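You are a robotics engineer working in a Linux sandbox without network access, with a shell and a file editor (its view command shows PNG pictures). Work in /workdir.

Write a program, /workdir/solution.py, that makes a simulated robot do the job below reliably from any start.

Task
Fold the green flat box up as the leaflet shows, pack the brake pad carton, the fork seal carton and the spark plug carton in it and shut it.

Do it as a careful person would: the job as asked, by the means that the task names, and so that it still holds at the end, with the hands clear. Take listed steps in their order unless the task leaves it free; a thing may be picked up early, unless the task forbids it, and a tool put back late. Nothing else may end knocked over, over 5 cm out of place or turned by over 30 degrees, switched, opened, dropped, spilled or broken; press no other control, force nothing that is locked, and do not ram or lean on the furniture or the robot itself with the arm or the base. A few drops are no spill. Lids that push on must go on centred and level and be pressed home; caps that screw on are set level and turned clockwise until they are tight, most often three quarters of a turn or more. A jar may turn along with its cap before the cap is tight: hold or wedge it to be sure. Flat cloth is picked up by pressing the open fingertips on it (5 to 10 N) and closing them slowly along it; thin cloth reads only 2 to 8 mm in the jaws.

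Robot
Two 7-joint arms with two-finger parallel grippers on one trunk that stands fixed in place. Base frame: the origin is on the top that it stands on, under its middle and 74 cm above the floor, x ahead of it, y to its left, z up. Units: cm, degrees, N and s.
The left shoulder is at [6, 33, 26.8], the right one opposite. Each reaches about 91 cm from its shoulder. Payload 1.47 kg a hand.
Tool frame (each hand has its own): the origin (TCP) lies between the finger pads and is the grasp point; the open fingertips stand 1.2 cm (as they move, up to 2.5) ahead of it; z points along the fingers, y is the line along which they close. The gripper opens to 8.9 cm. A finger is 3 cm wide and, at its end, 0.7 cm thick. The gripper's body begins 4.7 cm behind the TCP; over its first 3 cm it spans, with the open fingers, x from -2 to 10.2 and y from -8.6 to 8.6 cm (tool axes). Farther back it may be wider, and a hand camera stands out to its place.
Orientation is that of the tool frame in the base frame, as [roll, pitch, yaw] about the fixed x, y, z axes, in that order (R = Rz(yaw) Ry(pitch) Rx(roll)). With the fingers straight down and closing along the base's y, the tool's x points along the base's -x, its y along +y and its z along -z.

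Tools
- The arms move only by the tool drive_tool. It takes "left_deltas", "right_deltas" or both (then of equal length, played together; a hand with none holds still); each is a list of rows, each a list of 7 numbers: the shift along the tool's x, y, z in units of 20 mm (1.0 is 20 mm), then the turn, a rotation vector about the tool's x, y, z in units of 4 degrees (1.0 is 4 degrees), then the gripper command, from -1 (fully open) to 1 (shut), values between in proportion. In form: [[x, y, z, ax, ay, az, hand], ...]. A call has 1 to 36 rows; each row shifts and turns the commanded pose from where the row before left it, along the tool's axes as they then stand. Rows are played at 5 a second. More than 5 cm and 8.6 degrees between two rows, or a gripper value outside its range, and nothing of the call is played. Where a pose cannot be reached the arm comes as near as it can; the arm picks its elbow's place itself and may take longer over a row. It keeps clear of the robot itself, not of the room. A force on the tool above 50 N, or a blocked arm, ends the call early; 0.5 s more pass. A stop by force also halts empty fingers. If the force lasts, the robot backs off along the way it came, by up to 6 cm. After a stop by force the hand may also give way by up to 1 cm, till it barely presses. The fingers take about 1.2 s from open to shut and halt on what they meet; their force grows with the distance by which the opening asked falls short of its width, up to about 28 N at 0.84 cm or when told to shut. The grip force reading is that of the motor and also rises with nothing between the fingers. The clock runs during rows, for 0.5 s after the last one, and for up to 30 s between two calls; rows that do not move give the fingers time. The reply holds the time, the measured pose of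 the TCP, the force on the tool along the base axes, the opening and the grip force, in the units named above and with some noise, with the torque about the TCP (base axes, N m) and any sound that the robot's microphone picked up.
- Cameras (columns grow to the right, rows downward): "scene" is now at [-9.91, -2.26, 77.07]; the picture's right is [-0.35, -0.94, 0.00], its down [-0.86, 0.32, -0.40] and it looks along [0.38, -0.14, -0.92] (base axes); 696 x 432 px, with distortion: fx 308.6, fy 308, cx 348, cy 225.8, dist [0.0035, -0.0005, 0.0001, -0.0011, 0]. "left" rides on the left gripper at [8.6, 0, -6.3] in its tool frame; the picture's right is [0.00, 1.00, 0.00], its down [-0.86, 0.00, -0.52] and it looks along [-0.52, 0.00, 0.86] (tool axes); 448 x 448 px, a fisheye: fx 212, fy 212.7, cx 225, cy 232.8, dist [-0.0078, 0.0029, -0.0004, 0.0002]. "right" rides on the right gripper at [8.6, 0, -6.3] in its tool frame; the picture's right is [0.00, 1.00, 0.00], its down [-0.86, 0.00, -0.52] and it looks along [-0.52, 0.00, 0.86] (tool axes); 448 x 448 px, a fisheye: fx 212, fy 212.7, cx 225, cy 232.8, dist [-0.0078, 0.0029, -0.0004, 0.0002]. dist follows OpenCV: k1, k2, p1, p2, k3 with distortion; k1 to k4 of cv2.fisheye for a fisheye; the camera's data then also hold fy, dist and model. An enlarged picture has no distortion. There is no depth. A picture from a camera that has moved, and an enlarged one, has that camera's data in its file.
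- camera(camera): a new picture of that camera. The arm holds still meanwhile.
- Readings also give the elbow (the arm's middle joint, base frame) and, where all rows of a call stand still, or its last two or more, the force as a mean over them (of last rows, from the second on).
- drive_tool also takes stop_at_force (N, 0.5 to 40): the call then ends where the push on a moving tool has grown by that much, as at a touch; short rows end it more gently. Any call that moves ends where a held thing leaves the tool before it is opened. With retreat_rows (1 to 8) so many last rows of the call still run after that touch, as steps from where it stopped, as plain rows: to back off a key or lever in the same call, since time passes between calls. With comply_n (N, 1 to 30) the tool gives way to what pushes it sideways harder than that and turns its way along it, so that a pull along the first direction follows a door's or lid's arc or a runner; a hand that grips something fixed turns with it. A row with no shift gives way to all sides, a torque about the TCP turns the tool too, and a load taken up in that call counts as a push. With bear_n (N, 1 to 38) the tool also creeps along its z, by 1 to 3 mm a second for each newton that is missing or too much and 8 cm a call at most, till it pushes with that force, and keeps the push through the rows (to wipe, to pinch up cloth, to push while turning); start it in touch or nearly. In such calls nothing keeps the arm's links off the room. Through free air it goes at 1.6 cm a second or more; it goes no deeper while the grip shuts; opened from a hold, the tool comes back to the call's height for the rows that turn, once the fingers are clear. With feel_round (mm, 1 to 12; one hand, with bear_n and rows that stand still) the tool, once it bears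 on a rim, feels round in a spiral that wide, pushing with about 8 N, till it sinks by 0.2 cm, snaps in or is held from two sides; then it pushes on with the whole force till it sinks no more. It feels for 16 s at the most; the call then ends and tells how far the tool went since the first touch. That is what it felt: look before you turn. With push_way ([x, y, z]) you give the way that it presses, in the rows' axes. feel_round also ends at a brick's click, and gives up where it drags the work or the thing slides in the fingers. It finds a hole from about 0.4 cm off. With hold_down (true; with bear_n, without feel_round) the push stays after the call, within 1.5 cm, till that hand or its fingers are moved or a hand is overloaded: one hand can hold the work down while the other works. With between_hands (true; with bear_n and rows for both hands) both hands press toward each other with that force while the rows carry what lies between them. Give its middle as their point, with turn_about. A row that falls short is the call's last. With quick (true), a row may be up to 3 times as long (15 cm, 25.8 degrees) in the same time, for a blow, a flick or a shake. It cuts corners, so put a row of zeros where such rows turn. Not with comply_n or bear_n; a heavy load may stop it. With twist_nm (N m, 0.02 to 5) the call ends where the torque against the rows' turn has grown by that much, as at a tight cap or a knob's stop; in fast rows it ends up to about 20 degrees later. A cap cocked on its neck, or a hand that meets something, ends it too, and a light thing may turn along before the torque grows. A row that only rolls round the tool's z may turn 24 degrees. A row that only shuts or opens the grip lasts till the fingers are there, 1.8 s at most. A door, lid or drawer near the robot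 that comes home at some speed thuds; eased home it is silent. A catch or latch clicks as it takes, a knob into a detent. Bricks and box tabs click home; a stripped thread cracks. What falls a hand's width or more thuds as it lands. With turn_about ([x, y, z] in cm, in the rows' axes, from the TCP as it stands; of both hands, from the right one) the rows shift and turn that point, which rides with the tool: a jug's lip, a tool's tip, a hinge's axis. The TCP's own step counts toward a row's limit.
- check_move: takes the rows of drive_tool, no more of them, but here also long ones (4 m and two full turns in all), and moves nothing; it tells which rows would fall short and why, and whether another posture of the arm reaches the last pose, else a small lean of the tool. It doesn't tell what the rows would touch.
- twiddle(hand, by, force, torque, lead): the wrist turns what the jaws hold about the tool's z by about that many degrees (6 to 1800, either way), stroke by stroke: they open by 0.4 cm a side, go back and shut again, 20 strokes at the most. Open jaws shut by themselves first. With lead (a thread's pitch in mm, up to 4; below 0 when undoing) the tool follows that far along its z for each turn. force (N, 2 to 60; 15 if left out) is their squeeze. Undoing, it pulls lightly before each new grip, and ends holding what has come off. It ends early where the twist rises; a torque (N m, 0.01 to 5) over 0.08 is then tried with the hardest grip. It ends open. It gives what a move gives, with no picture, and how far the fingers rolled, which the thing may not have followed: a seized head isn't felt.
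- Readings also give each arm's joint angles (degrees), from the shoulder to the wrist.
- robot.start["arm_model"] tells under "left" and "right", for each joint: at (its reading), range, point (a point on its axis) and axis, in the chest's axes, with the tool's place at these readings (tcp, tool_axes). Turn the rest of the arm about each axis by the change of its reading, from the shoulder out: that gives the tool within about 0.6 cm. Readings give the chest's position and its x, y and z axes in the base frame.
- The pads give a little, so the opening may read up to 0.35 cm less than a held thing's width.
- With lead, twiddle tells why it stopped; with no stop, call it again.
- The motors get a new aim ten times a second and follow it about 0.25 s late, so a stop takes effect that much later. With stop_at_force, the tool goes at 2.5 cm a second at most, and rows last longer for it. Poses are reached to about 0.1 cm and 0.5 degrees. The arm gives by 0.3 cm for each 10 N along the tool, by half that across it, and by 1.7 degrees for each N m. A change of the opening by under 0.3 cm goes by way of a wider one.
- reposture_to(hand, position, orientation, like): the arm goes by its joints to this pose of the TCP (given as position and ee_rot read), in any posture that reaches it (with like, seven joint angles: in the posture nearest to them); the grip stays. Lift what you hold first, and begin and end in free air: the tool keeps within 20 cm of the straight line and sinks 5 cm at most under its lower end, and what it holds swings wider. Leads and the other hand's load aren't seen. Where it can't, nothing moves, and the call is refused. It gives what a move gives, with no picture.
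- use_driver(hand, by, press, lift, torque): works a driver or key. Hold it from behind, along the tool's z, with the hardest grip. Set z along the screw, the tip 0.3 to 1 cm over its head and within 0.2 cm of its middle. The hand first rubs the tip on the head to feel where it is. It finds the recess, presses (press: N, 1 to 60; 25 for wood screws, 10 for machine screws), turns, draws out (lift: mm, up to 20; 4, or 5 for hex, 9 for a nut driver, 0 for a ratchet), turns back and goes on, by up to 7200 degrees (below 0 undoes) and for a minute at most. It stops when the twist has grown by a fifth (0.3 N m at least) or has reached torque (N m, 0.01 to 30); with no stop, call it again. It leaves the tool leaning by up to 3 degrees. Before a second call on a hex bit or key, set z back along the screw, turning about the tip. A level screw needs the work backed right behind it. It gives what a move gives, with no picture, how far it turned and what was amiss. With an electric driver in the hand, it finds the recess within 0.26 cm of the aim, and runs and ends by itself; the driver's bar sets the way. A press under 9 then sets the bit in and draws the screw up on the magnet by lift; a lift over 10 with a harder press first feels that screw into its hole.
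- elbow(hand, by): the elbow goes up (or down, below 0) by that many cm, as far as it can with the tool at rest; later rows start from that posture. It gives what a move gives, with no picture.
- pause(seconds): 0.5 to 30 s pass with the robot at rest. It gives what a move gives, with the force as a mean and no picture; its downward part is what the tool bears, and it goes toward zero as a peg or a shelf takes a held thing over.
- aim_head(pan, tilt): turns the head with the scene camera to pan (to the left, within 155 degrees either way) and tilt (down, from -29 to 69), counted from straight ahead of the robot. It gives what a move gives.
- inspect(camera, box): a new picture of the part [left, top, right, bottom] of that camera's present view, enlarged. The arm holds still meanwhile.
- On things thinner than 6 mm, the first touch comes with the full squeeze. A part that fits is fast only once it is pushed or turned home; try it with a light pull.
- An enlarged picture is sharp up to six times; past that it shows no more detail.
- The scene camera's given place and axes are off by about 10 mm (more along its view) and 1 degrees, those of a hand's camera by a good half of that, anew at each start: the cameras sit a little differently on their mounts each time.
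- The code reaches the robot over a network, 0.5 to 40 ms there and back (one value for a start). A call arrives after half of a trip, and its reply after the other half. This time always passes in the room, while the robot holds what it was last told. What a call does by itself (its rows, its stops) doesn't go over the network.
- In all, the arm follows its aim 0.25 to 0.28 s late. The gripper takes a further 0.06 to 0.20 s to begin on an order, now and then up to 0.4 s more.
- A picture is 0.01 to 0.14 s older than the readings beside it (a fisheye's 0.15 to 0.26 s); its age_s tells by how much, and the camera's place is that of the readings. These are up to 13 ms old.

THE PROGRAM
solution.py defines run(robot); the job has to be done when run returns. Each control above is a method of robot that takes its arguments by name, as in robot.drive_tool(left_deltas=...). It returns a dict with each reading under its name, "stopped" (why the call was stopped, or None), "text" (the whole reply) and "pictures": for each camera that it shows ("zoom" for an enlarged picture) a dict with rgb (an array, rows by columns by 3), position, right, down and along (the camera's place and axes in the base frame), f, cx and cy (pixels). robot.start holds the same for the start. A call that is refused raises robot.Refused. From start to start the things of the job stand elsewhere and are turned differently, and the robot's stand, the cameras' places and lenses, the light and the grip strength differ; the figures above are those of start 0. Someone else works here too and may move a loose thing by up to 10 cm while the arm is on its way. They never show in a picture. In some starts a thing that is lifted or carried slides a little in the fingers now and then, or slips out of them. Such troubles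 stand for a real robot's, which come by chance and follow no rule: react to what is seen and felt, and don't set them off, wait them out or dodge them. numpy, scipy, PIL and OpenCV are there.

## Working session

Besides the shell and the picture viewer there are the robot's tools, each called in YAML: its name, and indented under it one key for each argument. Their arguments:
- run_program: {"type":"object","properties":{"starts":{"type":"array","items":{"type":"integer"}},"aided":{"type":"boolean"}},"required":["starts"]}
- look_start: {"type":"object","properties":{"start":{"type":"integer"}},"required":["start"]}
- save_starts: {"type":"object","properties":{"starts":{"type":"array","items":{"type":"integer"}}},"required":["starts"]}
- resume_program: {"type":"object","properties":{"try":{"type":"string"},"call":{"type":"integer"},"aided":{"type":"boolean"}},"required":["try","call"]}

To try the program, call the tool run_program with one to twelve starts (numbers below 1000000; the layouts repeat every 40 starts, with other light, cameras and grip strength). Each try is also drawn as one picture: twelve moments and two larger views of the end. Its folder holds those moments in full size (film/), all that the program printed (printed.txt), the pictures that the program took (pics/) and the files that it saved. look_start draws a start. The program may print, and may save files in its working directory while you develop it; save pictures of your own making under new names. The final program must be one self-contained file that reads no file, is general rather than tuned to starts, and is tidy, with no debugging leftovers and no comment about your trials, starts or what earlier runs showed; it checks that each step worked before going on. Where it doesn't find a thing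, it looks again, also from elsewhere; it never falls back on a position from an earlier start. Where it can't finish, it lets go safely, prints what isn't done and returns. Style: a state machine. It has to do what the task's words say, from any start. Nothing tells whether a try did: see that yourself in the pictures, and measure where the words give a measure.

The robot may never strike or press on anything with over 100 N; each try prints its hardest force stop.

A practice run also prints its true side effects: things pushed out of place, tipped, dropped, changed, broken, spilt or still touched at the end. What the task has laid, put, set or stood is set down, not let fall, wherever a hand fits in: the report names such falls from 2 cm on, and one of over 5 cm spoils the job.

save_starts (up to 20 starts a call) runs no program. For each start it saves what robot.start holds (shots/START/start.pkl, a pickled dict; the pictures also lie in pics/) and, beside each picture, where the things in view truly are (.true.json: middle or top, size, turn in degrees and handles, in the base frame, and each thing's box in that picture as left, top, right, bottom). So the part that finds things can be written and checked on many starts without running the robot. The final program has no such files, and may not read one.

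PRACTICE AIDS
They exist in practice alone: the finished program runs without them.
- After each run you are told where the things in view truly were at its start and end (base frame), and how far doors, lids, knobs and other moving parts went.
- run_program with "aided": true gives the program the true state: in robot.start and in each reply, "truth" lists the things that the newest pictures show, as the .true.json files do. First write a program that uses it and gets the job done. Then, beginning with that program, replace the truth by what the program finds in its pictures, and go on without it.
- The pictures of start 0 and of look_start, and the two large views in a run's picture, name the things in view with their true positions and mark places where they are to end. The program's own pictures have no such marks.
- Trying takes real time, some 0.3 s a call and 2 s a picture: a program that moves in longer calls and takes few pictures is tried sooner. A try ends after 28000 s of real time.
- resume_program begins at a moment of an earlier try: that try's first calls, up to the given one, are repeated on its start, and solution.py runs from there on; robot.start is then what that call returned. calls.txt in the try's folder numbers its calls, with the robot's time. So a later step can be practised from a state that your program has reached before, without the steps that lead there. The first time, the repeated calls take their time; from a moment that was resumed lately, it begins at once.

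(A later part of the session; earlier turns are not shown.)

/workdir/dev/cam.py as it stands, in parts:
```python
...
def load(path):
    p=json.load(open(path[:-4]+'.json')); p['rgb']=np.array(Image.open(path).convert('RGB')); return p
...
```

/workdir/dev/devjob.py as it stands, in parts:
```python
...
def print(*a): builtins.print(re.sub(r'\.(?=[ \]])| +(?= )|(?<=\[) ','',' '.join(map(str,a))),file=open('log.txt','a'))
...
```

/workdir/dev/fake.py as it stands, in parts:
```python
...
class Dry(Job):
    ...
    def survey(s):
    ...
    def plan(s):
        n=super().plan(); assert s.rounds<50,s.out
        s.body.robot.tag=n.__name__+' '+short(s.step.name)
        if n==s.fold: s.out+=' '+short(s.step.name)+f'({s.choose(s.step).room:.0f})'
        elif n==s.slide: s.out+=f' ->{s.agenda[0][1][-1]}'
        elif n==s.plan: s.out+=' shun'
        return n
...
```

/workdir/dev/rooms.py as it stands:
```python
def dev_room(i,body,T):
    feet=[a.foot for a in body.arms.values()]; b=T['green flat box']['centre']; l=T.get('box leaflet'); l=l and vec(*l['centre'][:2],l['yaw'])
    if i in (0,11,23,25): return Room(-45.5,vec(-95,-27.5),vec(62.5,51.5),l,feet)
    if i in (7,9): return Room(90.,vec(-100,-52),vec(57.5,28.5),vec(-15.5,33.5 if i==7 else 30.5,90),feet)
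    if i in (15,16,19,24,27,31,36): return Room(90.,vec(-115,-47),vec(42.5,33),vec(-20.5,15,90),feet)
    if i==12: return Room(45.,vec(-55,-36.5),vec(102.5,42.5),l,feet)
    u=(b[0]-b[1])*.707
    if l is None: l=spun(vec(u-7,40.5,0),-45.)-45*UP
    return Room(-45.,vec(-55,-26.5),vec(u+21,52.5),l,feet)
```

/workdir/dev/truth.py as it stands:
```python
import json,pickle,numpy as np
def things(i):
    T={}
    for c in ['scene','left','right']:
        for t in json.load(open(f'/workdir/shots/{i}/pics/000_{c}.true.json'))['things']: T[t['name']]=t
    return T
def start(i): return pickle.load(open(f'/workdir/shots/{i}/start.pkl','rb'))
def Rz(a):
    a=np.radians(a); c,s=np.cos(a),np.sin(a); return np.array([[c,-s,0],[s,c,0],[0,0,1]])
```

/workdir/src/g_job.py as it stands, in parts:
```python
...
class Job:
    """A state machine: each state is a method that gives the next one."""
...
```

```bash
cd /workdir && cat src/g_job.py
```

```text
# ---------------------------------------------------------------- the job

LEANS = 0, 22, 40   # of a hand that holds a carton; the last one does not fit into the box


@dataclass(eq=False)
class Carton:
    name: str
    colour: str
    size: tuple             # length, width and height
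    berth: tuple            # where it goes on the box's floor, lengthwise along X
    place: np.ndarray = None
    boxed: bool = False     # it lies on the box's floor
    packed: bool = False

    @property
    def symmetry(self):
        return 90 if self.size[0] == self.size[1] else 180

    def grasp(self, level, lean):
        """The pose that holds the carton across its width, in its own frame."""
        return fingers_at(vec(0, 0, level + 0.45 + 1.5 * sin(lean)), attitude(0, lean, 180), self.size[1])

    def outline(self):
        length, width, _ = self.size
        return to_base(self.place, mirrored([(length / 2, -width / 2), (length / 2, width / 2)], 0))


@dataclass
class Carriage:
    """How a carton is taken somewhere: the grasp, and the arm's postures above and at both ends."""
    hand: str
    lean: float
    turned: float
    start: np.ndarray
    goal: np.ndarray
    end: np.ndarray
    level: float


class Job:
    """A state machine: each state is a method that gives the next one."""
    patience = 14   # so many things may go wrong

    def __init__(self, robot):
        self.body = Body(robot)
        self.eyes = Eyes(self.body)
        self.card = self.eyes.card
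        self.cartons = [Carton('fork seal carton', 'blue', (5., 5., 2.), (-4.7, 2.)),
                        Carton('spark plug carton', 'yellow', (8.8, 2.5, 2.3), (3.2, 3.8)),
                        Carton('brake pad carton', 'red', (7.8, 5., 2.2), (2.7, -2.1))]
        self.chart = self.agenda = self.stance = self.begun = self.held = self.load = None
        self.slack, self.done, self.failed, self.rounds = np.zeros(3), [], [], 0

    @property
    def place(self):
        return self.card.place

    @property
    def step(self):
        return self.agenda[0][0] if self.agenda else None

    def run(self):
        state = self.survey
        while state:
            try:
                state = state()
            except (Trouble, self.body.robot.Refused) as trouble:
                print(f'{state.__name__}: {trouble}')
                self.failed.append(self.step)
                if state == self.finish:
                    return
                state = self.recover if self.chart and len(self.failed) <= self.patience else self.finish

    # ------------------------------------------------------------ states

    def survey(self):
        """Find the card, the table and the cartons, and chart where the steps can be done."""
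        body, found = self.body, False
        for again, views in enumerate(self.lookouts()):
            found = self.eyes.find_card(views, anywhere=True) or found
            body.room = body.room or find_room(views, [arm.foot for arm in body.arms.values()], self.card)
            if found and all([carton.place is not None or self.find(carton, views, again) for carton in self.cartons]):
                self.chart = Chart(body, self.place)
                return self.plan
        raise Trouble('the box and the three cartons are not all to be seen')

    def plan(self):
        self.rounds += 1
        if len(self.done) == len(STEPS) or self.rounds > 100:
            return self.finish
        self.agenda = self.chart.plan(self.done, self.place)
        step, way = self.agenda[0]
        if self.in_the_way():
            return self.clear_way
        if len(way) == 1 and self.choose(step).room > -0.5:
            return self.calibrate if 'left' in self.eyes.doubts else self.fold if step.result else self.pack
        if len(way) == 1 and norm(way[0, :2] - self.place[:2]) < 1 and abs(wrap(way[0, 2] - self.place[2])) < 3:
            self.chart.shun(step, way[0])
            return self.plan
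        return self.slide

    def clear_way(self):
        """Set a carton aside that lies where the card is going to be."""
        self.let_go()
        self.park(self.in_the_way()[0])
        return self.plan

    def slide(self):
        """Slide the card to where the next step is done: under shut fingers while flat, later by a side."""
        self.let_go()
        step, corners = self.agenda[0]
        body = self.body
        if not self.done:
            corners = np.c_[corners[:, :2], np.full(len(corners), self.place[2])]
        outline = outline_before(step)
        hand, grip, postures, count = self.best_grip(straightened(body.room, outline, [self.place, *corners]))
        body.enter(hand, postures)
        if self.moved([hand]):
            return self.plan
        way = straightened(body.room, outline, [self.place, *corners])[:count]
        poses = [placed(place, grip) for place in way]
        if self.done:
            body.move(hand, [(poses[0][0] + UP * 4, poses[0][1], 3.5)])
            body.move(hand, [(*poses[0][:2], 3.5)], 0.5, stop_at_force=8)
            body.move(hand, [poses[0]])
            body.move(hand, poses, 2)
            self.card.place = way[-1]
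        else:
            self.drag(hand, poses[0], way)
        self.let_go()
        self.moved([hand])
        return self.plan

    def calibrate(self):
        """Look at the card from all round, to learn how the cameras sit on the hands."""
        views = []
        for hand in HANDS:
            spins = sorted((-110, 0, 110), reverse=self.body.joints(hand)[6] > 0)
            for spin, spot in zip(spins, ((-7, 0, 0), (0, 17, 0), (7, 0, 0))):
                if self.hover(hand, to_base(self.place, vec(*spot)), spin):
                    views += self.eyes.views([hand])
        if len(views) < 2 or self.eyes.fit_card(views, self.place, self.card.angles, rough=True) < 0.7:
            raise Trouble('the pictures of the card do not agree')
        for hand in HANDS:
            del self.eyes.doubts[hand]
        return self.plan

    def fold(self):
        """Do the next step of the leaflet."""
        step = self.step
        if not self.stay_for(step):
            self.let_go()
            self.stance = stance = self.choose(step)
            holder = OTHER[stance.worker]
            self.body.travel({holder: stance.hold_posture, stance.worker: stance.posture})
            if self.moved(HANDS):
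                return self.plan
            if step.needs_hold(self.card.angles):
                self.bear_on(holder, fingers_at(to_base(self.place, step.hold), stance.hold), step.weight,
                             -step.brace * heading(self.place[2] + step.away))
                self.held = holder, step.hold
        if self.moved(HANDS):
            self.let_go()
            return self.plan
        self.begun, self.slack = step, np.zeros(3)
        step.perform(self)
        return self.check

    def check(self):
        """Measure the folds that the step has left, from elsewhere if they are hard to see."""
        step = self.step
        self.card.angles.update(step.result)
        if step.enough:
            any(self.measure(views) for views in self.looks())
            progress = step.progress(self.card.angles)
            if progress < step.enough - 4 * min(self.failed.count(step), 2):
                raise Trouble(f'the {step.name} is folded by only {progress:.0f} degrees')
        self.done.append(step)
        self.begun = None
        return self.plan

    def pack(self):
        self.let_go()
        for carton in self.cartons:
            if not carton.packed:
                carriage = self.carriage(carton, self.berths(carton, self.place), 0, CARD)
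                if carriage:
                    self.transfer(carton, carriage)
                else:
                    self.park(carton)
                return self.plan
        self.done.append(self.step)
        return self.plan

    def recover(self):
        """Let go, and find out how things stand."""
        self.let_go()
        if self.step and self.failed.count(self.step) > 1 and self.step.needs_hold(self.card.angles):
            self.chart.shun(self.step, self.agenda[0][1][-1])
        found, missing = False, [carton for carton in self.cartons if not carton.packed]
        for again, views in enumerate(self.lookouts()):
            found = self.measure(views, anywhere=True) or found
            missing = [carton for carton in missing if not self.find(carton, views, again)]
            if found and not missing:
                break
        return self.plan

    def finish(self):
        for step in STEPS:
            if step not in self.done:
                print('not done:', step.name)
        self.let_go()
        if self.body.room:
            self.body.travel({hand: self.body.aside(hand, self.body.joints(OTHER[hand])[None])[0] for hand in HANDS})
        return None

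    # ------------------------------------------------------------ looking

    def lookouts(self):
        """Views of the whole table: with the arms where they are, and then drawn back to different sides."""
        body = self.body
        yield self.eyes.panorama()
        for share in (0.8, 0.15, 0.5):
            try:
                body.travel({hand: body.refuges(hand)[int(share * len(body.refuges(hand)))] for hand in HANDS})
            except Trouble:
                continue
            yield self.eyes.panorama()

    def looks(self):
        """Views of the card: with the hands where they are, and then from above it."""
        yield self.eyes.views(HANDS)
        yield self.eyes.overview()
        self.let_go()
        for spin, hand in itertools.product((0, 110, -110), HANDS):
            if self.hover(hand, to_base(self.place, vec(0, 5, 0)), spin):
                yield self.eyes.views([hand])

    def moved(self, hands):
        """Look at the card; tells if it is not where it was thought to be."""
        known = self.place
        if not (self.eyes.find_card(self.eyes.views(hands)) or self.eyes.find_card(self.eyes.overview())):
            raise Trouble('the box is not where it was')
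        return norm(self.place[:2] - known[:2]) > 2 or abs(wrap(self.place[2] - known[2])) > 5

    def measure(self, views, anywhere=False):
        """Find the card and the folds of the step that is begun; tells if the views show both."""
        clear = self.eyes.find_card(views, anywhere)
        if self.begun:
            gauged = self.card.gauge(views, self.begun.shapes())
            clear = self.eyes.find_card(views, anywhere) and gauged
        self.body.level = max(5.5, np.concatenate(self.card.solids())[:, 2].max() + 0.3)
        return clear

    def find(self, carton, views, again):
        """Search for a carton where it was, round the box, and anywhere; tells if it was found."""
        needed = (0.6, 0.52, 0.42, 0.2)[again]
        areas = [(carton.place, 14, needed - 0.05), (self.place, 55, needed), (vec(25, 0), 90, needed + 0.2)]
        return any(self.spot(carton, views, *area) for area in areas if area[0] is not None)

    def spot(self, carton, views, centre, reach, needed):
        place, sureness = find_carton(views, carton, centre, reach, CARD * carton.boxed)
        if carton.place is not None and norm((place - carton.place)[:2]) < 1.5:
            needed /= 3
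        middle = vec(*place[:2], 1)
        if sureness <= needed or min(self.body.room.inside(middle), self.body.room.distance(middle)) < -3:
            return False
        if carton.place is not None:
            place[2] = carton.place[2] + wrap((place[2] - carton.place[2]) * 360 / carton.symmetry) * carton.symmetry / 360
        carton.place = place
        carton.boxed = (np.abs(from_base(self.place, middle)[:2]) < [SIDE_X, WALL_Y]).all()
        return True

    def hover(self, hand, target, spin):
        """Bring a hand's camera over a point, with the last joint at an angle; tells if there was a way."""
        body, arm = self.body, self.body.arms[hand]
        shares, swings = (part.ravel() for part in np.meshgrid((0, 0.1, 0.2, 0.3, 0.4, -0.2), (0, 12, -12, 25, -25)))
        spots = arm.foot + spun((target - arm.foot) * (1 - shares[:, None]), swings) + 21 * UP
        (postures,), slack = arm.follow([(spots, attitude(azimuth(spots - arm.foot)))])
        postures[:, 6] = spin
        fit = np.minimum(slack, body.room.clearance(body.balls(hand, postures), body.level)) > 2
        for posture in postures[fit][norm(spots[fit] - target).argsort()][:9:4]:
            try:
                body.enter(hand, posture[None])
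                return True
            except Trouble:
                continue
        return False

    # ------------------------------------------------------------ hands on the card

    def choose(self, step):
        return stances(self.body, step, self.place[None], SWIVELS)[0]

    def stay_for(self, step):
        """Bring the working hand to the next step while the other keeps its hold, if there is room for that."""
        if not self.held or norm(self.held[1] - step.hold) > 5.1:
            return False
        body, holder = self.body, self.held[0]
        worker, best = OTHER[holder], Stance()
        for variant, swivel in itertools.product(step.variants, SWIVELS):
            room, postures, balls = reach(body, worker, [placed(self.place, pose) for pose in step.keys(variant)], swivel)
            room = min(room, gap_between(balls, body.balls(holder, body.joints(holder))).min() + 1)
            if room > best.room:
                best = Stance(room, worker, variant, postures[0])
        route = best.room > 2 and body.route(worker, body.joints(worker), best.posture, body.joints(holder))
        if not route:
            return False
        for posture in route:
            body.swing(worker, posture)
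        self.stance = best
        return self.weigh(holder, step.weight, -step.brace * heading(self.place[2] + step.away))

    def steady(self, step):
        """Within a step: renew the hold, and see where the card has got to."""
        if not self.weigh(self.held[0], step.weight, -step.brace * heading(self.place[2] + step.away)):
            raise Trouble('the hold on the card is lost')
        self.measure(self.eyes.views(HANDS))

    def bear_on(self, hand, pose, force, brace=np.zeros(2)):
        """Set shut fingers on the card and press it on the table, pushing aside with no more than the brace."""
        position, rotation, _ = pose
        position = position + UP * (np.abs(rotation[2, :2]) @ [1.5, TIP])
        self.body.move(hand, [(position + UP * CLEAR, rotation, 0.), (position + UP * 6, None, None)])
        self.body.move(hand, [(position + UP * 0.6, None, None)], 0.5, stop_at_force=8)
        self.body.shift(hand, self.body.lag(hand) - 1.1 * UP, 0.2)
        if not self.weigh(hand, force, brace):
            raise Trouble('the card is not where it was seen')

    def drag(self, hand, pose, way):
        """Take the flat card along a way under shut fingers; it lags a little behind them."""
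        body = self.body
        self.bear_on(hand, pose, 11)
        start = body.pose(hand)[0]
        for leg in np.array_split(np.diff(way, axis=0), len(way) // 8 + 1):
            if body.touch(hand, leg.sum(0) * [1.1, 1.1, 0], 30, 0.5):
                break
            body.press(hand, [(-UP, 11)])
        self.card.place = self.place + (body.pose(hand)[0] - start) * [0.85, 0.85, 0]

    def weigh(self, hand, force, brace):
        self.body.press(hand, [(-UP, force), (heading(0.), brace[0]), (heading(90.), brace[1])], (2, 0.5, 0.5))
        return self.body.force(hand)[2] > 0.7 * force

    def let_go(self):
        body = self.body
        if self.load:
            try:
                self.deliver()
            except Trouble:
                if self.load:
                    self.set_down()
        for hand in sorted(HANDS, key=lambda hand: bool(self.held) and hand == self.held[0]):
            if body.opening(hand) > body.width[hand] + 0.15:
                body.move(hand, [(None, None, min(OPEN, body.opening(hand) + 3))])
            body.rise(hand)
        self.held = None

    def approach(self, poses, step=2.):
        """Bring the working hand through free air, and note by how much it falls short there."""
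        self.work(poses, step)
        self.slack = self.body.lag(self.stance.worker)

    def work(self, poses, step=1., **options):
        """Move the working hand through poses of the box frame."""
        poses = [placed(self.place, pose) for pose in poses]
        self.body.move(self.stance.worker, [(position + self.slack, *rest) for position, *rest in poses], step, **options)

    def tip(self):
        """The middle between the working hand's fingertips, in the box frame."""
        position, rotation = self.body.pose(self.stance.worker)
        return from_base(self.place, position + rotation[:, 2] * finger_length(self.body.opening(self.stance.worker)))

    def best_grip(self, way):
        """The hand, grip and posture that take the card farthest along a way, and how far that is."""
        best = (1, np.inf), None
        for hand, arm in self.body.arms.items():
            if self.done:
                sides = [np.sign(step.crease[0]) for step in STAGES[0][1] if step in self.done]
                grips = [fingers_at(vec(side * (SIDE_X + 0.2), y, 2.6), attitude(towards, lean, 180))
                         for side in sides for y in (3, -3) for towards in (90, -90) for lean in (0, 25)]
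            else:
                inward = azimuth(arm.foot - way[0] * [1, 1, 0]) - way[0][2]
                grips = [fingers_at(vec(*spot, CARD), attitude(inward, lean, camera)) for lean in (0, 25)
                         for camera in (180, 90, -90) for spot in ((0, 6), (0, -3), (0, 16), (6, 4), (-6, 4))]
            for grip in grips:
                poses = [placed(way[0], (grip[0] + UP * CLEAR, *grip[1:]))] + [placed(place, grip) for place in way[::2]]
                start = arm.guess(*poses[0][:2])
                rooms, postures = [], []
                for pose in poses:
                    (start,), slack = arm.follow([pose], q=start)
                    postures.append(start)
                    rooms.append(min(slack, self.body.room.clearance(arm.balls(start))))
                    if rooms[-1] < 0.5:
                        break
                count = len(way) if rooms[-1] >= 0.5 else 2 * len(rooms) - 5
                effort = abs(postures[0][6] - self.body.joints(hand)[6]) / 200 + norm(grip[0][:2] - [0, 6]) / 5 * (not self.done)
                merit = count, min(min(rooms), AMPLE) - effort
                if merit > best[0]:
                    best = merit, (hand, grip, np.array(postures), count + 4 * (count == len(way)))
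        if best[1] is None:
            raise Trouble('no arm can slide the box on')
        return best[1]

    # ------------------------------------------------------------ cartons

    def swept(self):
        """Points of the table that the card, or a hand beside it, is going to pass over."""
        points, place = [], self.place
        for step, corners in self.agenda:
            outline = outline_before(step)
            way = straightened(self.body.room, outline, [place, *corners])
            points.append(to_base(way[::2, None], np.r_[outline, outline * 0.6, outline * 0.2]).reshape(-1, 3))
            points.append(to_base(way[-1], np.array([position - back * rotation[:, 2] for variant in step.variants
                                                     for position, rotation, _ in step.keys(variant) for back in (-3, 6)])))
            place = corners[-1]
        return np.concatenate(points)[:, :2]

    def in_the_way(self):
        swept = self.swept()
        return [carton for carton in self.cartons if not carton.packed and distances(carton.outline()[:, :2], swept).min() < 3]

    def grasp_room(self, hand, carton, places, level, lean):
        """The room that an arm has to hold a carton at places, and its postures above and at them."""
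        position, rotation, width = placed(places, carton.grasp(level, lean))
        room, postures, _ = reach(self.body, hand, [(position + UP * CLEAR, rotation, width), (position, rotation, width)])
        return np.minimum(room, AMPLE) - lean / 20, postures

    def berths(self, carton, place):
        """The two ways in which a carton can lie at its berth."""
        spot = to_base(place, vec(*carton.berth, 0))
        return np.array([[*spot[:2], place[2] + flip] for flip in (0, 180)])

    def parking(self, carton):
        """Free places for a carton, and their costs: near it and in reach of an arm that can pack it, if possible.

        Places that the card is going to pass over serve only to hand the carton on to the other arm."""
        room, box = self.body.room, next(corners[-1] for step, corners in self.agenda if not step.result)
        spots = np.stack(np.meshgrid(np.arange(12, 76, 3.), np.arange(-72, 73, 3.), [0.]), -1).reshape(-1, 3)
        others = np.array([other.place * [1, 1, 0] for other in self.cartons if other is not carton])
        free = np.min([room.inside(spots) - 5, room.distance(spots + UP) - 8, distances(spots, others).min(1) - 11,
                       distances(spots, self.card.folded(self.card.marks)).min(1) - 9.5], 0)
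        aside = distances(spots[:, :2], self.swept()).min(1) - 8
        fit = (free > -1) & (distances(spots, np.array(room.feet)).min(1) < 72)
        onward = distances(spots, spots[fit & (aside > 0)]).min(1, initial=99)
        costs = norm(spots[:, :2] - carton.place[:2]) / 60 + np.clip(2 - np.minimum(free, aside), 0, 3) / 2
        costs += (aside <= 0) * (8 + onward / 5)
        chosen = np.flatnonzero(fit & ((aside > 0) | (spots % 6 == 0).all(1)))
        places = np.concatenate([spots[chosen] + [0, 0, yaw] for yaw in range(0, 360, 45)])
        later = np.full(len(places), NO_ROOM)
        for hand, lean in itertools.product(HANDS, LEANS[:2]):
            inside = self.grasp_room(hand, carton, self.berths(carton, box), CARD, lean)[0].max()
            if inside > 0:
                here = self.grasp_room(hand, carton, places, 0, lean)[0]
                later = np.maximum(later, np.minimum(inside, np.maximum(here, np.roll(here, len(places) // 2))))
        return places, np.tile(costs[chosen], 8) + np.clip(2.5 - later, 0, 3) + 3 * (later < 0)

    def carriage(self, carton, goals, costs, level):
        """The best way to take a carton to one of the goals, or None."""
        others = np.concatenate([other.outline() for other in self.cartons if other is not carton])[:, :2]
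        places = carton.place + np.outer(np.arange(0, 360, carton.symmetry), UP)
        fingers = to_base(places[:, None], np.outer([-1, 1], [0, carton.size[1] / 2 + 1.5, 0]))[..., :2]
        spare = 2 * distances(fingers, others).min((1, 2)) - 2
        best, merit = None, -np.inf
        for hand, lean in itertools.product(HANDS, LEANS[:2] if level or carton.boxed else LEANS):
            picks, starts = self.grasp_room(hand, carton, places, CARD * carton.boxed, lean)
            i = np.minimum(picks, spare).argmax()
            if picks[i] < -1:
                continue
            drops, ends = self.grasp_room(hand, carton, goals, level, lean)
            merits = np.where(drops > -0.5, (np.minimum(picks[i], spare[i]) + drops) / 2 - costs, -np.inf)
            k = merits.argmax()
            if merits[k] > merit:
                best, merit = Carriage(hand, lean, places[i, 2] - carton.place[2], starts[:, i], goals[k], ends[:, k], level), merits[k]
        return best

    def park(self, carton):
        places, costs = self.parking(carton)
        carriage = len(places) and self.carriage(carton, places, costs, 0.)
        if not carriage:
            raise Trouble(f'no arm can set the {carton.name} aside')
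        self.transfer(carton, carriage)

    def transfer(self, carton, carriage):
        """Pick a carton up and set it down, unless it has been moved since it was seen."""
        body, hand, width = self.body, carriage.hand, carton.size[1]
        body.enter(hand, np.r_[carriage.start, carriage.end])
        gap = 1.4 if carton.boxed else 2.8
        for height, allowed in ((3.5, 3), (0.6, 1.5)):
            known = carton.place
            if not self.spot(carton, self.eyes.views([hand]), known, 13, 0.3):
                raise Trouble(f'the {carton.name} is not where it was')
            if norm(carton.place[:2] - known[:2]) > allowed or abs(carton.place[2] - known[2]) > 20:
                return
            position, rotation, _ = placed(carton.place + carriage.turned * UP, carton.grasp(CARD * carton.boxed, carriage.lean))
            body.move(hand, [(position + UP * 6, rotation, width + gap)] * (height > 3))
            body.move(hand, [(position + UP * height, rotation, None)], 0.5, stop_at_force=8)
        body.move(hand, [(position + body.lag(hand), None, width + 1.4), (None, None, 0.)], carrying=True)
        if abs(body.opening(hand) - width) > 0.7:
            raise Trouble(f'the {carton.name} is not in the fingers')
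        self.load = carton, carriage
        self.deliver()

    def still_holding(self):
        carton, carriage = self.load
        self.body.call('pause', seconds=1)
        if self.body.opening(carriage.hand) < carton.size[1] - 0.7:
            self.load = None
            carton.place = np.r_[self.body.pose(carriage.hand)[0][:2], carton.place[2]]
            raise Trouble(f'the {carton.name} has slipped out')

    def deliver(self):
        """Take the carton that a hand holds to its goal, and see that it gets there."""
        (carton, carriage), body = self.load, self.body
        hand, goal, grasp = carriage.hand, carriage.goal, carton.grasp(carriage.level, carriage.lean)
        self.still_holding()
        body.rise(hand, carrying=True)
        body.travel({hand: carriage.end[0]})
        self.still_holding()
        if carriage.level:
            self.moved([hand])
            goal = min(self.berths(carton, self.place), key=lambda berth: abs(wrap(berth[2] - goal[2])))
        position, rotation, _ = placed(goal, grasp)
        body.move(hand, [(position + UP * 7, rotation, None)], carrying=True)
        seen, sureness = find_carton(self.eyes.views([hand]), carton, goal, 3, carriage.level + 7, any_yaw=False)
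        slid = (sureness > 0.3) * heading(goal[2]) * (heading(goal[2])[:2] @ (seen - goal)[:2])
        body.move(hand, [(position - slid + body.lag(hand) + UP * 5, None, None)], carrying=True)
        self.set_down()
        carton.place, carton.boxed = goal, bool(carriage.level)
        if not self.spot(carton, self.eyes.views([hand]), goal, 6, 0.3) or norm((carton.place - goal) * [1, 1, 0.07]) > 1.8:
            raise Trouble(f'the {carton.name} does not lie where it was set down')
        carton.packed = bool(carriage.level)

    def set_down(self):
        """Lower the carton that a hand holds until it stands, and let go of it."""
        (carton, carriage), body = self.load, self.body
        hand = carriage.hand
        lowest = carton.grasp(carriage.level, carriage.lean)[0][2] - 0.3
        body.touch(hand, min(lowest + 1.8 - body.pose(hand)[0][2], 0) * UP, 4, 0.5) or body.touch(hand, -1.8 * UP, 4)
        body.move(hand, [(None, None, carton.size[1] + 0.8), (None, None, None)])
        self.load = None
        body.rise(hand)


def run(robot):
    Job(robot).run()
```

```bash
cd /workdir && cat src/a_head.py src/b_arm.py src/c_body.py
```

```text
"""Fold a flat mailer box, pack three cartons in it and shut it, with two arms.

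Units are cm, degrees and N. The box frame has its origin under the middle of the box's floor,
Y towards the lid and X to the right of that.
"""
import itertools
import re
from dataclasses import dataclass
from functools import cached_property

import cv2
import numpy as np
from scipy import ndimage, optimize, sparse
from scipy.sparse.csgraph import dijkstra
from scipy.spatial.transform import Rotation

HANDS = ('left', 'right')
OTHER = {'left': 'right', 'right': 'left'}
UP = np.array([0., 0., 1.])


class Trouble(Exception):
    """A step did not work."""


# ---------------------------------------------------------------- geometry

def vec(*values):
    return np.array(values, float)


def norm(v):
    return np.sqrt(np.einsum('...i,...i', v, v))


def sin(degrees):
    return np.sin(np.radians(degrees))


def cos(degrees):
    return np.cos(np.radians(degrees))


def wrap(degrees):
    return (degrees + 180) % 360 - 180


def heading(degrees):
    """The level unit vector with that azimuth."""
    return np.stack([cos(degrees), sin(degrees), np.zeros_like(degrees, float)], -1)


def azimuth(v):
    return np.degrees(np.arctan2(v[..., 1], v[..., 0]))


def turn(axis, degrees):
    """Rotation matrices about one unit axis."""
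    x, y, z = axis
    k = np.array([[0, -z, y], [z, 0, -x], [-y, x, 0]])
    degrees = np.asarray(degrees, float)[..., None, None]
    return np.eye(3) + sin(degrees) * k + (1 - cos(degrees)) * (k @ k)


def spun(points, degrees):
    """Points turned about the vertical."""
    x, y, z = np.moveaxis(points, -1, 0)
    return np.stack(np.broadcast_arrays(cos(degrees) * x - sin(degrees) * y, sin(degrees) * x + cos(degrees) * y, z), -1)


def to_base(place, points):
    """Points of the frame that stands at place (x, y, yaw), in the base frame."""
    place = np.asarray(place, float)
    return spun(points, place[..., 2]) + place * [1, 1, 0]


def from_base(place, points):
    place = np.asarray(place, float)
    return spun(points - place * [1, 1, 0], -place[..., 2])


def attitude(towards, lean=0., camera=0.):
    """Fingers down, the hand's body leaning towards an azimuth, its camera so far round from that."""
    return turn(UP, towards) @ turn([0, 1, 0], lean) @ turn(UP, camera) @ np.diag([1., -1., -1.])


def along(corners, spacing=3.):
    """Points along a line through corners."""
    corners = np.array(corners, float)
    return np.concatenate([np.linspace(a, b, int(norm(b - a) / spacing) + 1, endpoint=False)
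                           for a, b in zip(corners, corners[1:])] + [corners[-1:]])


def beyond(a, b):
    """The signed distance from a square corner, of points that lie so far outside its two sides."""
    return np.sqrt(np.maximum(a, 0) ** 2 + np.maximum(b, 0) ** 2) + np.minimum(np.maximum(a, b), 0)


# ---------------------------------------------------------------- arms and what stands in their way

OPEN = 8.9
TIP = 0.65      # thickness of a fingertip
HAND_BALLS = np.array([  # x, y, z in the tool frame, radius, and share in the opening; the first four are the fingers
    [0, 0, 0.9, 1.6, 0.5], [0, 0, 0.9, 1.6, -0.5], [0, 0, -1.8, 1.9, 0.5], [0, 0, -1.8, 1.9, -0.5],
    [0, 2, -4, 1.9, 0.45], [0, -2, -4, 1.9, -0.45], [0, 3.2, -7.5, 2.8, 0.2], [0, -3.2, -7.5, 2.8, -0.2],
    [7.8, 0, -7.8, 3.2, 0], [3.5, 0, -9, 3.5, 0], [-3.5, 0, -12, 3.2, 0], [0, 0, -13, 5, 0], [0, 0, -19, 5, 0],
    [0, 0, -24.7, 5.5, 0]])
ARM_RADII = np.r_[HAND_BALLS[:, 3], 7, 7, 5.5, 6.5, 10, 7, 7, 10]


def finger_length(width):
    """How far the fingertips stand ahead of the TCP."""
    return np.sqrt(30.25 - (width / 2 - 0.9) ** 2) - 2.98


class Arm:
    """Kinematics of one arm, for many postures at once."""

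    def __init__(self, start, hand):
        model = start['arm_model'][hand]
        axes, chest = np.array(start['chest axes']).T, np.array(start['chest position'])
        self.zero = np.array(model['at'])
        self.low, self.high = np.array(model['range']).T
        self.points = np.array(model['point']) @ axes.T + chest
        self.axes = np.array(model['axis']) @ axes.T
        self.axes /= norm(self.axes)[:, None]
        self.tcp = axes @ model['tcp'] + chest
        self.tool = Rotation.from_matrix(axes @ np.array(model['tool_axes']).T).as_matrix()
        self.foot = self.points[0] * [1, 1, 0]
        self.sense = np.sign(self.axes[0, 2])

    def frames(self, q):
        """The tool's position and axes, and a point and the axis of each joint."""
        q = np.asarray(q, float)
        rotation, shift, points, axes = np.broadcast_to(np.eye(3), q.shape[:-1] + (3, 3)), 0., [], []
        for i in range(7):
            points.append(rotation @ self.points[i] + shift)
            axes.append(rotation @ self.axes[i])
            rotation = rotation @ turn(self.axes[i], q[..., i] - self.zero[i])
            shift = points[-1] - rotation @ self.points[i]
        return rotation @ self.tcp + shift, rotation @ self.tool, np.stack(points, -2), np.stack(axes, -2)

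    def guess(self, position, rotation, swivel=0.):
        """An elbow-up posture that roughly suits a pose."""
        reach = position - 20 * rotation[..., 2] - self.foot
        q = np.zeros(reach.shape[:-1] + (7,)) + [0, 20, swivel, 105, 0, 55, 0]
        q[..., 0] = self.sense * azimuth(reach) - swivel
        _, tool, _, axes = self.frames(q)
        q[..., 6] = np.degrees(np.arctan2((np.cross(tool[..., 0], rotation[..., 0]) * axes[..., 6, :]).sum(-1),
                                          (tool[..., 0] * rotation[..., 0]).sum(-1)))
        return q

    def solve(self, position, rotation, q, rounds=10):
        """The posture next to q that reaches a pose, and by how much it misses."""
        for i in range(rounds + 1):
            at, tool, points, axes = self.frames(q)
            error = np.concatenate([position - at, 12.5 * np.cross(tool, rotation, axis=-2).sum(-1)], -1)
            if i == rounds or norm(error).max() < 0.01:
                return q, norm(error)
            error *= np.minimum(1, 15 / (norm(error) + 1e-9))[..., None]
            slope = np.concatenate([np.cross(axes, at[..., None, :] - points), 25 * axes], -1)
            push = np.linalg.solve(slope.swapaxes(-1, -2) @ slope + 3 * np.eye(6), error[..., None])
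            q = q + np.degrees(slope @ push)[..., 0]

    def follow(self, poses, swivel=0., q=None):
        """Postures along a run of poses (first axis), and the least slack that they leave."""
        fresh = q is None
        q = self.guess(*poses[0][:2], swivel) if fresh else q
        postures, slack = [], np.inf
        for position, rotation, *_ in poses:
            q, miss = self.solve(position, rotation, q, 6 if postures else 10)
            if not postures and fresh:
                q = np.concatenate([q[..., :6], wrap(q[..., 6:])], -1)
            limits = np.minimum(q - self.low, self.high - q).min(-1) - 4
            stretched = np.minimum(q[..., 3] - 42, q[..., 5] - 6)      # elbow and wrist stay bent
            slack = np.minimum(slack, np.where(miss < 0.3, np.minimum(limits, stretched) / 3, -10 - miss))
            postures.append(q)
        return np.array(postures), slack

    def balls(self, q, width=0.):
        """Middles of the balls (ARM_RADII) that enclose the hand and the arm."""
        at, tool, points, axes = self.frames(q)
        shoulder, upper, elbow, wrist = (points[..., i, :] for i in (1, 2, 3, 5))
        links = [wrist - back * self.sense * axes[..., 4, :] for back in (0, 9, 18, 27)] + [elbow]
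        links += [upper + share * (shoulder - upper) for share in (0.33, 0.67, 1)]
        spread = np.multiply.outer(width, np.outer(HAND_BALLS[:, 4], [0, 1, 0]))
        hand = at[..., None, :] + (HAND_BALLS[:, :3] + spread) @ tool.swapaxes(-1, -2)
        return np.concatenate([hand, np.stack(links, -2)], -2)


def distances(points, others):
    """The distance of each point from each of the others."""
    squares = (points ** 2).sum(-1)[..., None] + (others ** 2).sum(-1)[..., None, :] - 2 * points @ others.swapaxes(-1, -2)
    return np.sqrt(np.maximum(squares, 0))


def gap_between(balls, others):
    return (distances(balls, others) - ARM_RADII[:, None] - ARM_RADII).min((-1, -2))


@dataclass
class Room:
    """The table and the leaflet, in a frame whose Y runs towards the wall."""
    yaw: float
    low: np.ndarray         # the table's corners
    high: np.ndarray
    leaflet: np.ndarray     # its place in the base frame
    feet: list              # where the arms stand

    def inside(self, points):
        """How far within the table's edge the points lie."""
        x, y, _ = np.moveaxis(spun(points, -self.yaw), -1, 0)
        return -beyond(np.maximum(self.low[0] - x, x - self.high[0]), np.maximum(self.low[1] - y, y - self.high[1]))

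    def distance(self, points):
        """Distance from the wall with its window sill, the leaflet, the mast and the arms' feet."""
        x, y, z = np.moveaxis(points, -1, 0)
        wall = self.high[1] - points @ heading(self.yaw + 90.)
        sill = beyond(wall - 6.5, np.abs(z - 37.5) - 8.5)
        across, deep, _ = np.moveaxis(from_base(self.leaflet, points), -1, 0)
        leaflet = beyond(np.abs(across) - 21, np.maximum(0.45 * z - 0.89 * (deep + 9.6), z - 26.5))
        pole = np.hypot(0.965 * x + 0.26 * np.maximum(z - 8, 0), y) - 2.5
        plate = beyond(beyond(np.abs(x + 2.5) - 9.5, np.abs(y) - 3), np.abs(z - 9.2) - 1.3)
        feet = [beyond(np.hypot(x - foot[0], y - foot[1]) - 6.4, z - 20) for foot in self.feet]
        return np.min([wall, sill, leaflet, pole, plate, beyond(np.hypot(x, y) - 4.8, z - 8), *feet], 0)

    def clearance(self, balls, level=0.):
        """The room that an arm leaves; all but the fingers keep above the level."""
        free = (self.distance(balls[..., :-2, :]) - ARM_RADII[:-2]).min(-1)
        own, other = (norm(balls[..., :-7, :] - balls[..., -1:, :] * [1, side, 1]) - ARM_RADII[:-7] - ARM_RADII[-1]
                      for side in (1, -1))      # the two shoulders
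        above = balls[..., 4:, 2] - ARM_RADII[4:] - level + 3
        return np.min([free, own.min(-1) + 2, other.min(-1) - 2.5, above.min(-1)], 0)


# ---------------------------------------------------------------- moving the robot

CLEAR = 9.      # fingertips travel this high, above the walls of the box


class Body:
    """The robot, with the poses that its hands were last told and the room that it moves in."""

    def __init__(self, robot):
        self.robot, self.reading, self.room, self.clicks = robot, dict(robot.start), None, 0
        self.level = 5.5        # how high the box stands
        self.shyness = 2.       # the arms pass each other with this much more room than other things
        self.arms = {hand: Arm(robot.start, hand) for hand in HANDS}
        self.aim = {hand: self.pose(hand) for hand in HANDS}
        self.width = {hand: self.opening(hand) if self.opening(hand) > 0.7 else 0. for hand in HANDS}

    def call(self, tool, **arguments):
        reply = getattr(self.robot, tool)(**arguments)
        self.reading.update(reply)
        self.clicks += str(reply.get('heard')).count('click')
        return reply

    def pose(self, hand):
        return (np.array(self.reading[hand + '_position'], float),
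                Rotation.from_euler('xyz', self.reading[hand + '_ee_rot'], degrees=True).as_matrix())

    def force(self, hand):
        return np.array(self.reading[hand + '_force'], float)

    def opening(self, hand):
        return self.reading[hand + '_gripper_width']

    def joints(self, hand):
        return np.array(self.reading[hand + '_joint angles'], float)

    def course(self, hand, poses, step):
        """Poses (position, rotation, opening) cut into rows' lengths; None leaves a part as it is."""
        course = [(*self.aim[hand], self.width[hand])]
        for pose in poses:
            position, rotation, width = course[-1]
            goal, facing, opening = (old if new is None else new for old, new in zip(course[-1], pose))
            twist = Rotation.from_matrix(rotation.T @ facing).as_rotvec(degrees=True)
            count = int(np.ceil(max(norm(goal - position) / step, norm(twist) / 6, abs(opening - width) / 1.5, 0.5)))
            jumps = max(1, int(abs(opening - width) / 0.32))    # the gripper cannot make smaller changes directly
            course += [(position + share * (goal - position),
                        rotation @ Rotation.from_rotvec(share * twist, degrees=True).as_matrix(),
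                        width + np.ceil(share * jumps) / jumps * (opening - width)) for share in np.arange(1, count + 1) / count]
        return course[1:]

    def rows(self, hand, course):
        """The rows of drive_tool for a course."""
        rows = []
        for goal, facing, width in course:
            position, rotation = self.aim[hand]
            twist = Rotation.from_matrix(rotation.T @ facing).as_rotvec(degrees=True)
            rows.append(np.r_[(goal - position) @ rotation / 2, twist / 4, np.clip(1 - 2 * width / OPEN, -1, 1)].tolist())
            self.aim[hand], self.width[hand] = (goal, facing), width
        return rows

    def move(self, hand, poses, step=3., carrying=False, **options):
        """Drive a hand through poses.

        Card that slides off a finger counts as a lost load with the robot, so unless the hand is
        carrying something, both hands take up their course again after such a stop."""
        course, other = self.course(hand, poses, step), OTHER[hand]
        while course:
            reply = self.call('drive_tool', **{hand + '_deltas': self.rows(hand, course[:36])}, **options)
            if not reply['stopped']:
                course = course[36:]
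                continue
            held = self.aim[other]
            self.aim = {each: self.pose(each) for each in HANDS}
            row = re.search(r'row (\d+).*held thing left', reply['stopped'])
            if carrying or options or not row:
                raise Trouble(reply['stopped'])
            self.move(other, [(*held, None)])
            course = self.course(hand, course[min(int(row[1]), len(course) - 1):], 4)

    def shift(self, hand, by, step=3., **options):
        self.move(hand, [(self.aim[hand][0] + by, None, None)], step, **options)

    def touch(self, hand, by, force, step=0.25):
        """Shift a hand slowly, but only until it meets something; tells if it did."""
        try:
            self.shift(hand, by, step, stop_at_force=force)
        except Trouble:
            return True
        return False

    def lag(self, hand):
        """What has to be added to a position for the hand to get there."""
        return self.aim[hand][0] - self.pose(hand)[0]

    def press(self, hand, pushes, limits=2.):
        """Advance in small steps, within limits, until the hand pushes along each way with its force; tells if it does."""
        ways, forces = (np.array(part, float) for part in zip(*pushes))
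        gone, stiffness = np.zeros(len(ways)), np.full(len(ways), 30.)
        now = -ways @ self.force(hand)
        for _ in range(10):
            reached, free = np.abs(forces - now) < np.maximum(1.8, 0.15 * forces), np.abs(gone) <= limits
            if (reached | ~free).all():
                return reached.all()
            steps = free * np.clip((forces - now) / stiffness, -0.6, np.where(now > 3, 0.6, 0.3))
            self.shift(hand, steps @ ways, 0.35)
            gone, before, now = gone + steps, now, -ways @ self.force(hand)
            learnt = (before > 3) & (np.abs(steps) > 0.1)
            stiffness[learnt] = np.clip((now - before)[learnt] / steps[learnt], 15, 120)
        return False

    def rise(self, hand, more=0., **options):
        """Lift a hand straight up until its fingertips are clear of the box, or higher by so much."""
        short = self.level + more + 6 - self.aim[hand][0][2]
        if short > 0.5:
            self.shift(hand, short * UP, **options)

    def balls(self, hand, postures):
        return self.arms[hand].balls(postures, self.width[hand])

    def refuges(self, hand):
        """Postures that are drawn back towards the arm's foot, in that part of the room where the arm is."""
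        arm, now = self.arms[hand], self.joints(hand)
        postures = np.array([[[way, back, 0, elbow, 0, wrist, now[6]]
                              for back, elbow, wrist in ((-25, 95, 110), (-35, 125, 90), (-50, 155, 75))]
                             for way in np.arange(-60, 136, 15) * arm.sense * np.sign(arm.foot[1])])
        parts = ndimage.label(self.room.clearance(self.balls(hand, postures)) > 3)[0]
        nearest = np.where(parts > 0, np.abs(postures[..., 0] - now[0]), np.inf).argmin()
        return postures[parts == parts.flat[nearest]]

    def aside(self, hand, others):
        """The refuges of an arm, first those that are near it and clear of these postures of the other arm."""
        refuges = self.refuges(hand)
        gap = gap_between(self.balls(hand, refuges)[:, None], self.balls(OTHER[hand], others)).min(1)
        return refuges[np.argsort(np.abs(refuges - self.joints(hand)).max(1) / 30 - np.minimum(gap, 12))]

    def free(self, hand, postures, other):
        """The room that an arm has in postures, with the other arm in its posture."""
        balls = self.balls(hand, postures)
        return np.min([self.room.clearance(balls, self.level), balls[:, :2, 2].min(1) - self.level - 1.5,
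                       gap_between(balls, self.balls(OTHER[hand], other)) - self.shyness], 0)

    def route(self, hand, start, goal, other):
        """Postures that lead to the goal past the room and the other arm, or None."""
        arm, ends = self.arms[hand], np.array([start, goal])
        if gap_between(self.balls(hand, goal), self.balls(OTHER[hand], other)) < 1.2:
            return None
        position, rotation = arm.frames(ends)[:2]
        vias = [arm.solve(position + share * (arm.foot - position) * [1, 1, 0] + UP * np.maximum(0, height - position[:, 2:]),
                          rotation, ends)[0] for share in (0, 0.15, 0.35) for height in (self.level + 8, 28, 42)]
        vias += [np.c_[np.repeat(self.refuges(hand)[:, :6], 2, 0), np.tile(ends[:, 6], len(self.refuges(hand)))]]
        vias = np.clip(np.concatenate(vias), arm.low + 3, arm.high - 3)
        nodes = np.r_[ends, vias[self.free(hand, vias, other) > 1.5]]
        need = np.minimum(self.free(hand, nodes, other) - 0.7, 1.5)
        spans = np.abs((nodes[:, None] - nodes) * [1, 1.5, 1, 1, 0.5, 0.5, 0.4])
        lengths, checked = spans.max(-1) + 0.2 * spans.sum(-1) + 20, set()
        for _ in range(400):
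            before, way = dijkstra(lengths, indices=0, return_predecessors=True)[1], [1]
            if before[1] < 0:
                break
            while way[0]:
                way.insert(0, before[way[0]])
            edges = set(zip(way, way[1:])) - checked
            if not edges:
                return list(nodes[way[1:]])
            for a, b in edges:
                checked |= {(a, b), (b, a)}
                free = self.free(hand, np.linspace(nodes[a], nodes[b], int(lengths[a, b] / 4)), other)
                tight = (np.maximum(3.5 - free, 0) ** 2).sum()
                lengths[a, b] = lengths[b, a] = (lengths[a, b] + tight) * (free.min() >= min(need[a], need[b]))
        return None

    def itineraries(self, goals):
        """Orders in which the arms might go to their goals: at once, or with one or both stepping aside first."""
        for order in itertools.permutations(goals.items()):
            yield order
        for both, rank, hand in itertools.product((False, True), (0, 2, 6), goals):
            other = OTHER[hand]
            way = np.linspace(self.joints(hand), goals[hand], 6)
            first = [(hand, self.aside(hand, self.joints(other)[None])[0])] * both
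            yield (first + [(other, self.aside(other, way)[rank])]
                   + [(each, goals[each]) for each in (hand, other) if each in goals])

    def swing(self, hand, goal, halvings=2):
        """Go straight to a posture by the joints, in halves where the robot refuses the whole."""
        start = self.joints(hand)
        if np.abs(goal - start).max() < 1:
            return
        position, rotation = self.arms[hand].frames(goal)[:2]
        try:
            reply = self.call('reposture_to', hand=hand, position=position.tolist(), like=goal.tolist(),
                              orientation=Rotation.from_matrix(rotation).as_euler('xyz', degrees=True).tolist())
        except self.robot.Refused as refusal:
            if not halvings:
                self.shyness = min(self.shyness + 1.5, 6.5)
                raise Trouble(f'the {hand} arm may not move: {refusal}')
            self.swing(hand, (start + goal) / 2, halvings - 1)
            self.swing(hand, goal, halvings - 1)
            return
        self.aim[hand] = position, rotation
        if reply['stopped']:
            self.aim = {each: self.pose(each) for each in HANDS}
            raise Trouble(f"the {hand} arm was stopped on its way: {reply['stopped']}")

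    def travel(self, goals):
        """Bring one arm or both to postures."""
        for hand in HANDS:
            self.rise(hand)
        for stops in self.itineraries(goals):
            at, legs = {hand: self.joints(hand) for hand in HANDS}, []
            for hand, goal in stops:
                route = self.route(hand, at[hand], goal, at[OTHER[hand]])
                if route is None:
                    break
                at[hand] = goal
                legs += [(hand, posture) for posture in route]
            else:
                for hand, posture in legs:
                    self.swing(hand, posture)
                return
        raise Trouble('the arms find no free way')

    def enter(self, hand, postures):
        """Bring an arm to the first of some postures, and the other one out of the way of them all."""
        other, goals = OTHER[hand], {hand: postures[0]}
        if gap_between(self.balls(hand, postures), self.balls(other, self.joints(other))).min() < 6:
            goals[other] = self.aside(other, postures)[0]
        self.travel(goals)
```

```bash
cd /workdir && sed -n 1,60p dev/fake.py | cut -c1-220; cat > /tmp/m1.py <<'E'
import sys,pickle,resource,time,glob,tracemalloc
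import numpy as np
src=''.join(open(f).read()+'\n' for f in sorted(glob.glob('/workdir/src/*.py')))
exec(src)
d='/workdir/runs/'+sys.argv[1]
shots=[pickle.load(open(f'{d}/shot{i:03d}.pkl','rb')) for i in range(6)]
class R:
    Refused=KeyError
    def __init__(s): s.start=shots[0]['model']; s.i=0
    def pause(s,**k): return {}
    def aim_head(s,**k): return {}
    def camera(s,camera):
        s.i+=1; return dict(shots[s.i-1]['reading'],pictures=shots[s.i-1]['pictures'])
def wrapit(name):
    f=globals()[name]
    def g(*a,**k):
        tracemalloc.reset_peak(); t=time.process_time(); r=f(*a,**k)
        print(name,f'{time.process_time()-t:.1f}s peak',tracemalloc.get_traced_memory()[1]>>20,'MB rss',resource.getrusage(0).ru_maxrss>>10); return r
    globals()[name]=g
for n in('search','find_table','find_room','Chart'): wrapit(n)
tracemalloc.start()
j=Job(R()); print(j.survey()); r=j.body.room; print(r)
tracemalloc.reset_peak();t=time.process_time(); print(j.plan(),time.process_time()-t,tracemalloc.get_traced_memory()[1]>>20,resource.getrusage(0).ru_maxrss>>10)
E
export OMP_NUM_THREADS=1 OPENBLAS_NUM_THREADS=1; python /tmp/m1.py 068_start46
```

```text
"""Kinematic dry run of the whole state machine: python dev/fake.py START..."""
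import sys,time,os,pickle; sys.path.insert(0,'/workdir/dev')
import truth
exec(''.join(open(f'/workdir/src/{n}.py').read() for n in('a_head','b_arm','c_body','d_vision','e_steps','f_plan','g_job'))+open('/workdir/dev/rooms.py').read())
np.set_printoptions(precision=0,suppress=True,linewidth=200)
def short(n): return ''.join(w[0] for w in n.split()).upper()
class Fake:
    class Refused(Exception): pass
    def __init__(s,i):
        s.start=truth.start(i); s.arms={h:Arm(s.start,h) for h in HANDS}; s.q={h:np.array(s.start[h+'_joint angles'],float) for h in HANDS}
        s.aim={h:s.arms[h].frames(s.q[h])[:2] for h in HANDS}; s.w={h:8.9 for h in HANDS}; s.t=0; s.worst=[]; s.tag=''; s.grasp=None; s.n=0
    def reply(s):
        r={'heard':'click click','stopped':None,'clock':s.t}; s.n+=1
        for h in HANDS:
            p,R=s.arms[h].frames(s.q[h])[:2]
            r.update({h+'_position':p,h+'_ee_rot':Rotation.from_matrix(R).as_euler('xyz',degrees=True),h+'_force':[0,0,20],h+'_gripper_width':max(s.w[h],s.grasp or 0),h+'_joint angles':s.q[h]})
        return r
    def check(s,h,miss=0):
        b=s.arms[h].balls(s.q[h]); g=gap_between(b,s.arms[OTHER[h]].balls(s.q[OTHER[h]])); c=s.room.clearance(b)
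        lim=np.minimum(s.q[h]-s.arms[h].low,s.arms[h].high-s.q[h]).min()
        if g<-1.5 or c<-0.5 or miss>0.3 or lim<0: s.worst.append((s.tag,h,round(float(g),1),round(float(c),1),round(float(miss),1),round(float(lim))))
    def reposture_to(s,hand,position,orientation,like):
        like=np.array(like); d=np.abs(like-s.q[hand]).max(); s.t+=1+d/45
        for q in np.linspace(s.q[hand],like,6)[1:]: s.q[hand]=q; s.check(hand)
        s.aim[hand]=s.arms[hand].frames(like)[:2]; return s.reply()
    def drive_tool(s,left_deltas=None,right_deltas=None,**k):
        for h,rows in (('left',left_deltas),('right',right_deltas)):
            for j,r in enumerate(rows or []):
                p,R=s.aim[h]; assert norm(np.array(r[:3]))*2<=5 and norm(np.array(r[3:6]))*4<=8.6
                s.aim[h]=p+R@np.array(r[:3])*2,R@Rotation.from_rotvec(np.array(r[3:6])*4,degrees=True).as_matrix(); s.w[h]=(1-r[6])*4.45
                if j%3==2 or j==len(rows)-1: s.q[h],miss=s.arms[h].solve(*s.aim[h],s.q[h]); s.check(h,miss)
                s.t+=0.2
        s.t+=0.5; return s.reply()
    def camera(s,camera): return s.reply()
    def pause(s,seconds): s.t+=seconds; return s.reply()
class Dry(Job):
    patience=3
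    def survey(s):
        i=s.i; T=truth.things(i); at=lambda n:vec(*T[n]['centre'][:2],T[n]['yaw'])
        s.body.room=s.body.robot.room=dev_room(i,s.body,T)
        s.card.place=at('green flat box'); s.body.press=lambda *a,**k:True
        for c in s.cartons: c.place=at(c.name)
        s.eyes.views=lambda c:[0]*len(c); s.eyes.panorama=s.eyes.overview=lambda:[]; s.eyes.fit_card=lambda *a,**k:1; s.eyes.find_card=lambda *a,**k:True; s.card.gauge=lambda *a:True
        f=f'/tmp/chart{i}.pkl'; t=time.time()
        if os.path.exists(f):
            d=pickle.load(open(f,'rb')); ch=Chart.__new__(Chart); ch.__dict__=d; ch.body=s.body; ch.costs={x:d['costs'][x.name] for x in STEPS}
        else:
            ch=Chart(s.body,s.place); pickle.dump({**ch.__dict__,'body':None,'costs':{x.name:c for x,c in ch.costs.items()}},open(f,'wb'))
        s.chart=ch; s.out=f'start {i} {s.place} chart {time.time()-t:.0f}s:'; return s.plan
    def plan(s):
        n=super().plan(); assert s.rounds<50,s.out
        s.body.robot.tag=n.__name__+' '+short(s.step.name)
        if n==s.fold: s.out+=' '+short(s.step.name)+f'({s.choose(s.step).room:.0f})'
        elif n==s.slide: s.out+=f' ->{s.agenda[0][1][-1]}'
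        elif n==s.plan: s.out+=' shun'
        return n
    def recover(s): s.out+=' !!'; return super().recover()
    def transfer(s,c,k):
        s.body.robot.grasp=c.size[1]
        try: super().transfer(c,k)
search 1.2s peak 52 MB rss 182
search 1.1s peak 60 MB rss 182
search 5.6s peak 60 MB rss 182
search 1.1s peak 60 MB rss 182
find_table 0.5s peak 71 MB rss 202
find_room 3.6s peak 135 MB rss 272
search 0.3s peak 77 MB rss 272
search 0.3s peak 70 MB rss 272
search 0.5s peak 72 MB rss 272
search 0.4s peak 77 MB rss 272
search 0.4s peak 70 MB rss 272
search 0.6s peak 73 MB rss 272
search 0.4s peak 77 MB rss 272
search 0.5s peak 70 MB rss 272
search 0.7s peak 73 MB rss 272
Chart 102.5s peak 581 MB rss 768
<bound method Job.plan of <__main__.Job object at 0x7f49eca58d70>>
Room(yaw=np.float64(314.5), low=array([-65.5, -27.5]), high=array([92.5, 52.5]), leaflet=array([ 76.21035972, -18.3434204 , 314.5       ]), feet=[array([ 5.99, 33.  ,  0.  ]), array([  5.99, -33.  ,   0.  ])])
<bound method Job.clear_way of <__main__.Job object at 0x7f49eca58d70>> 0.6456805819999971 53 768
```

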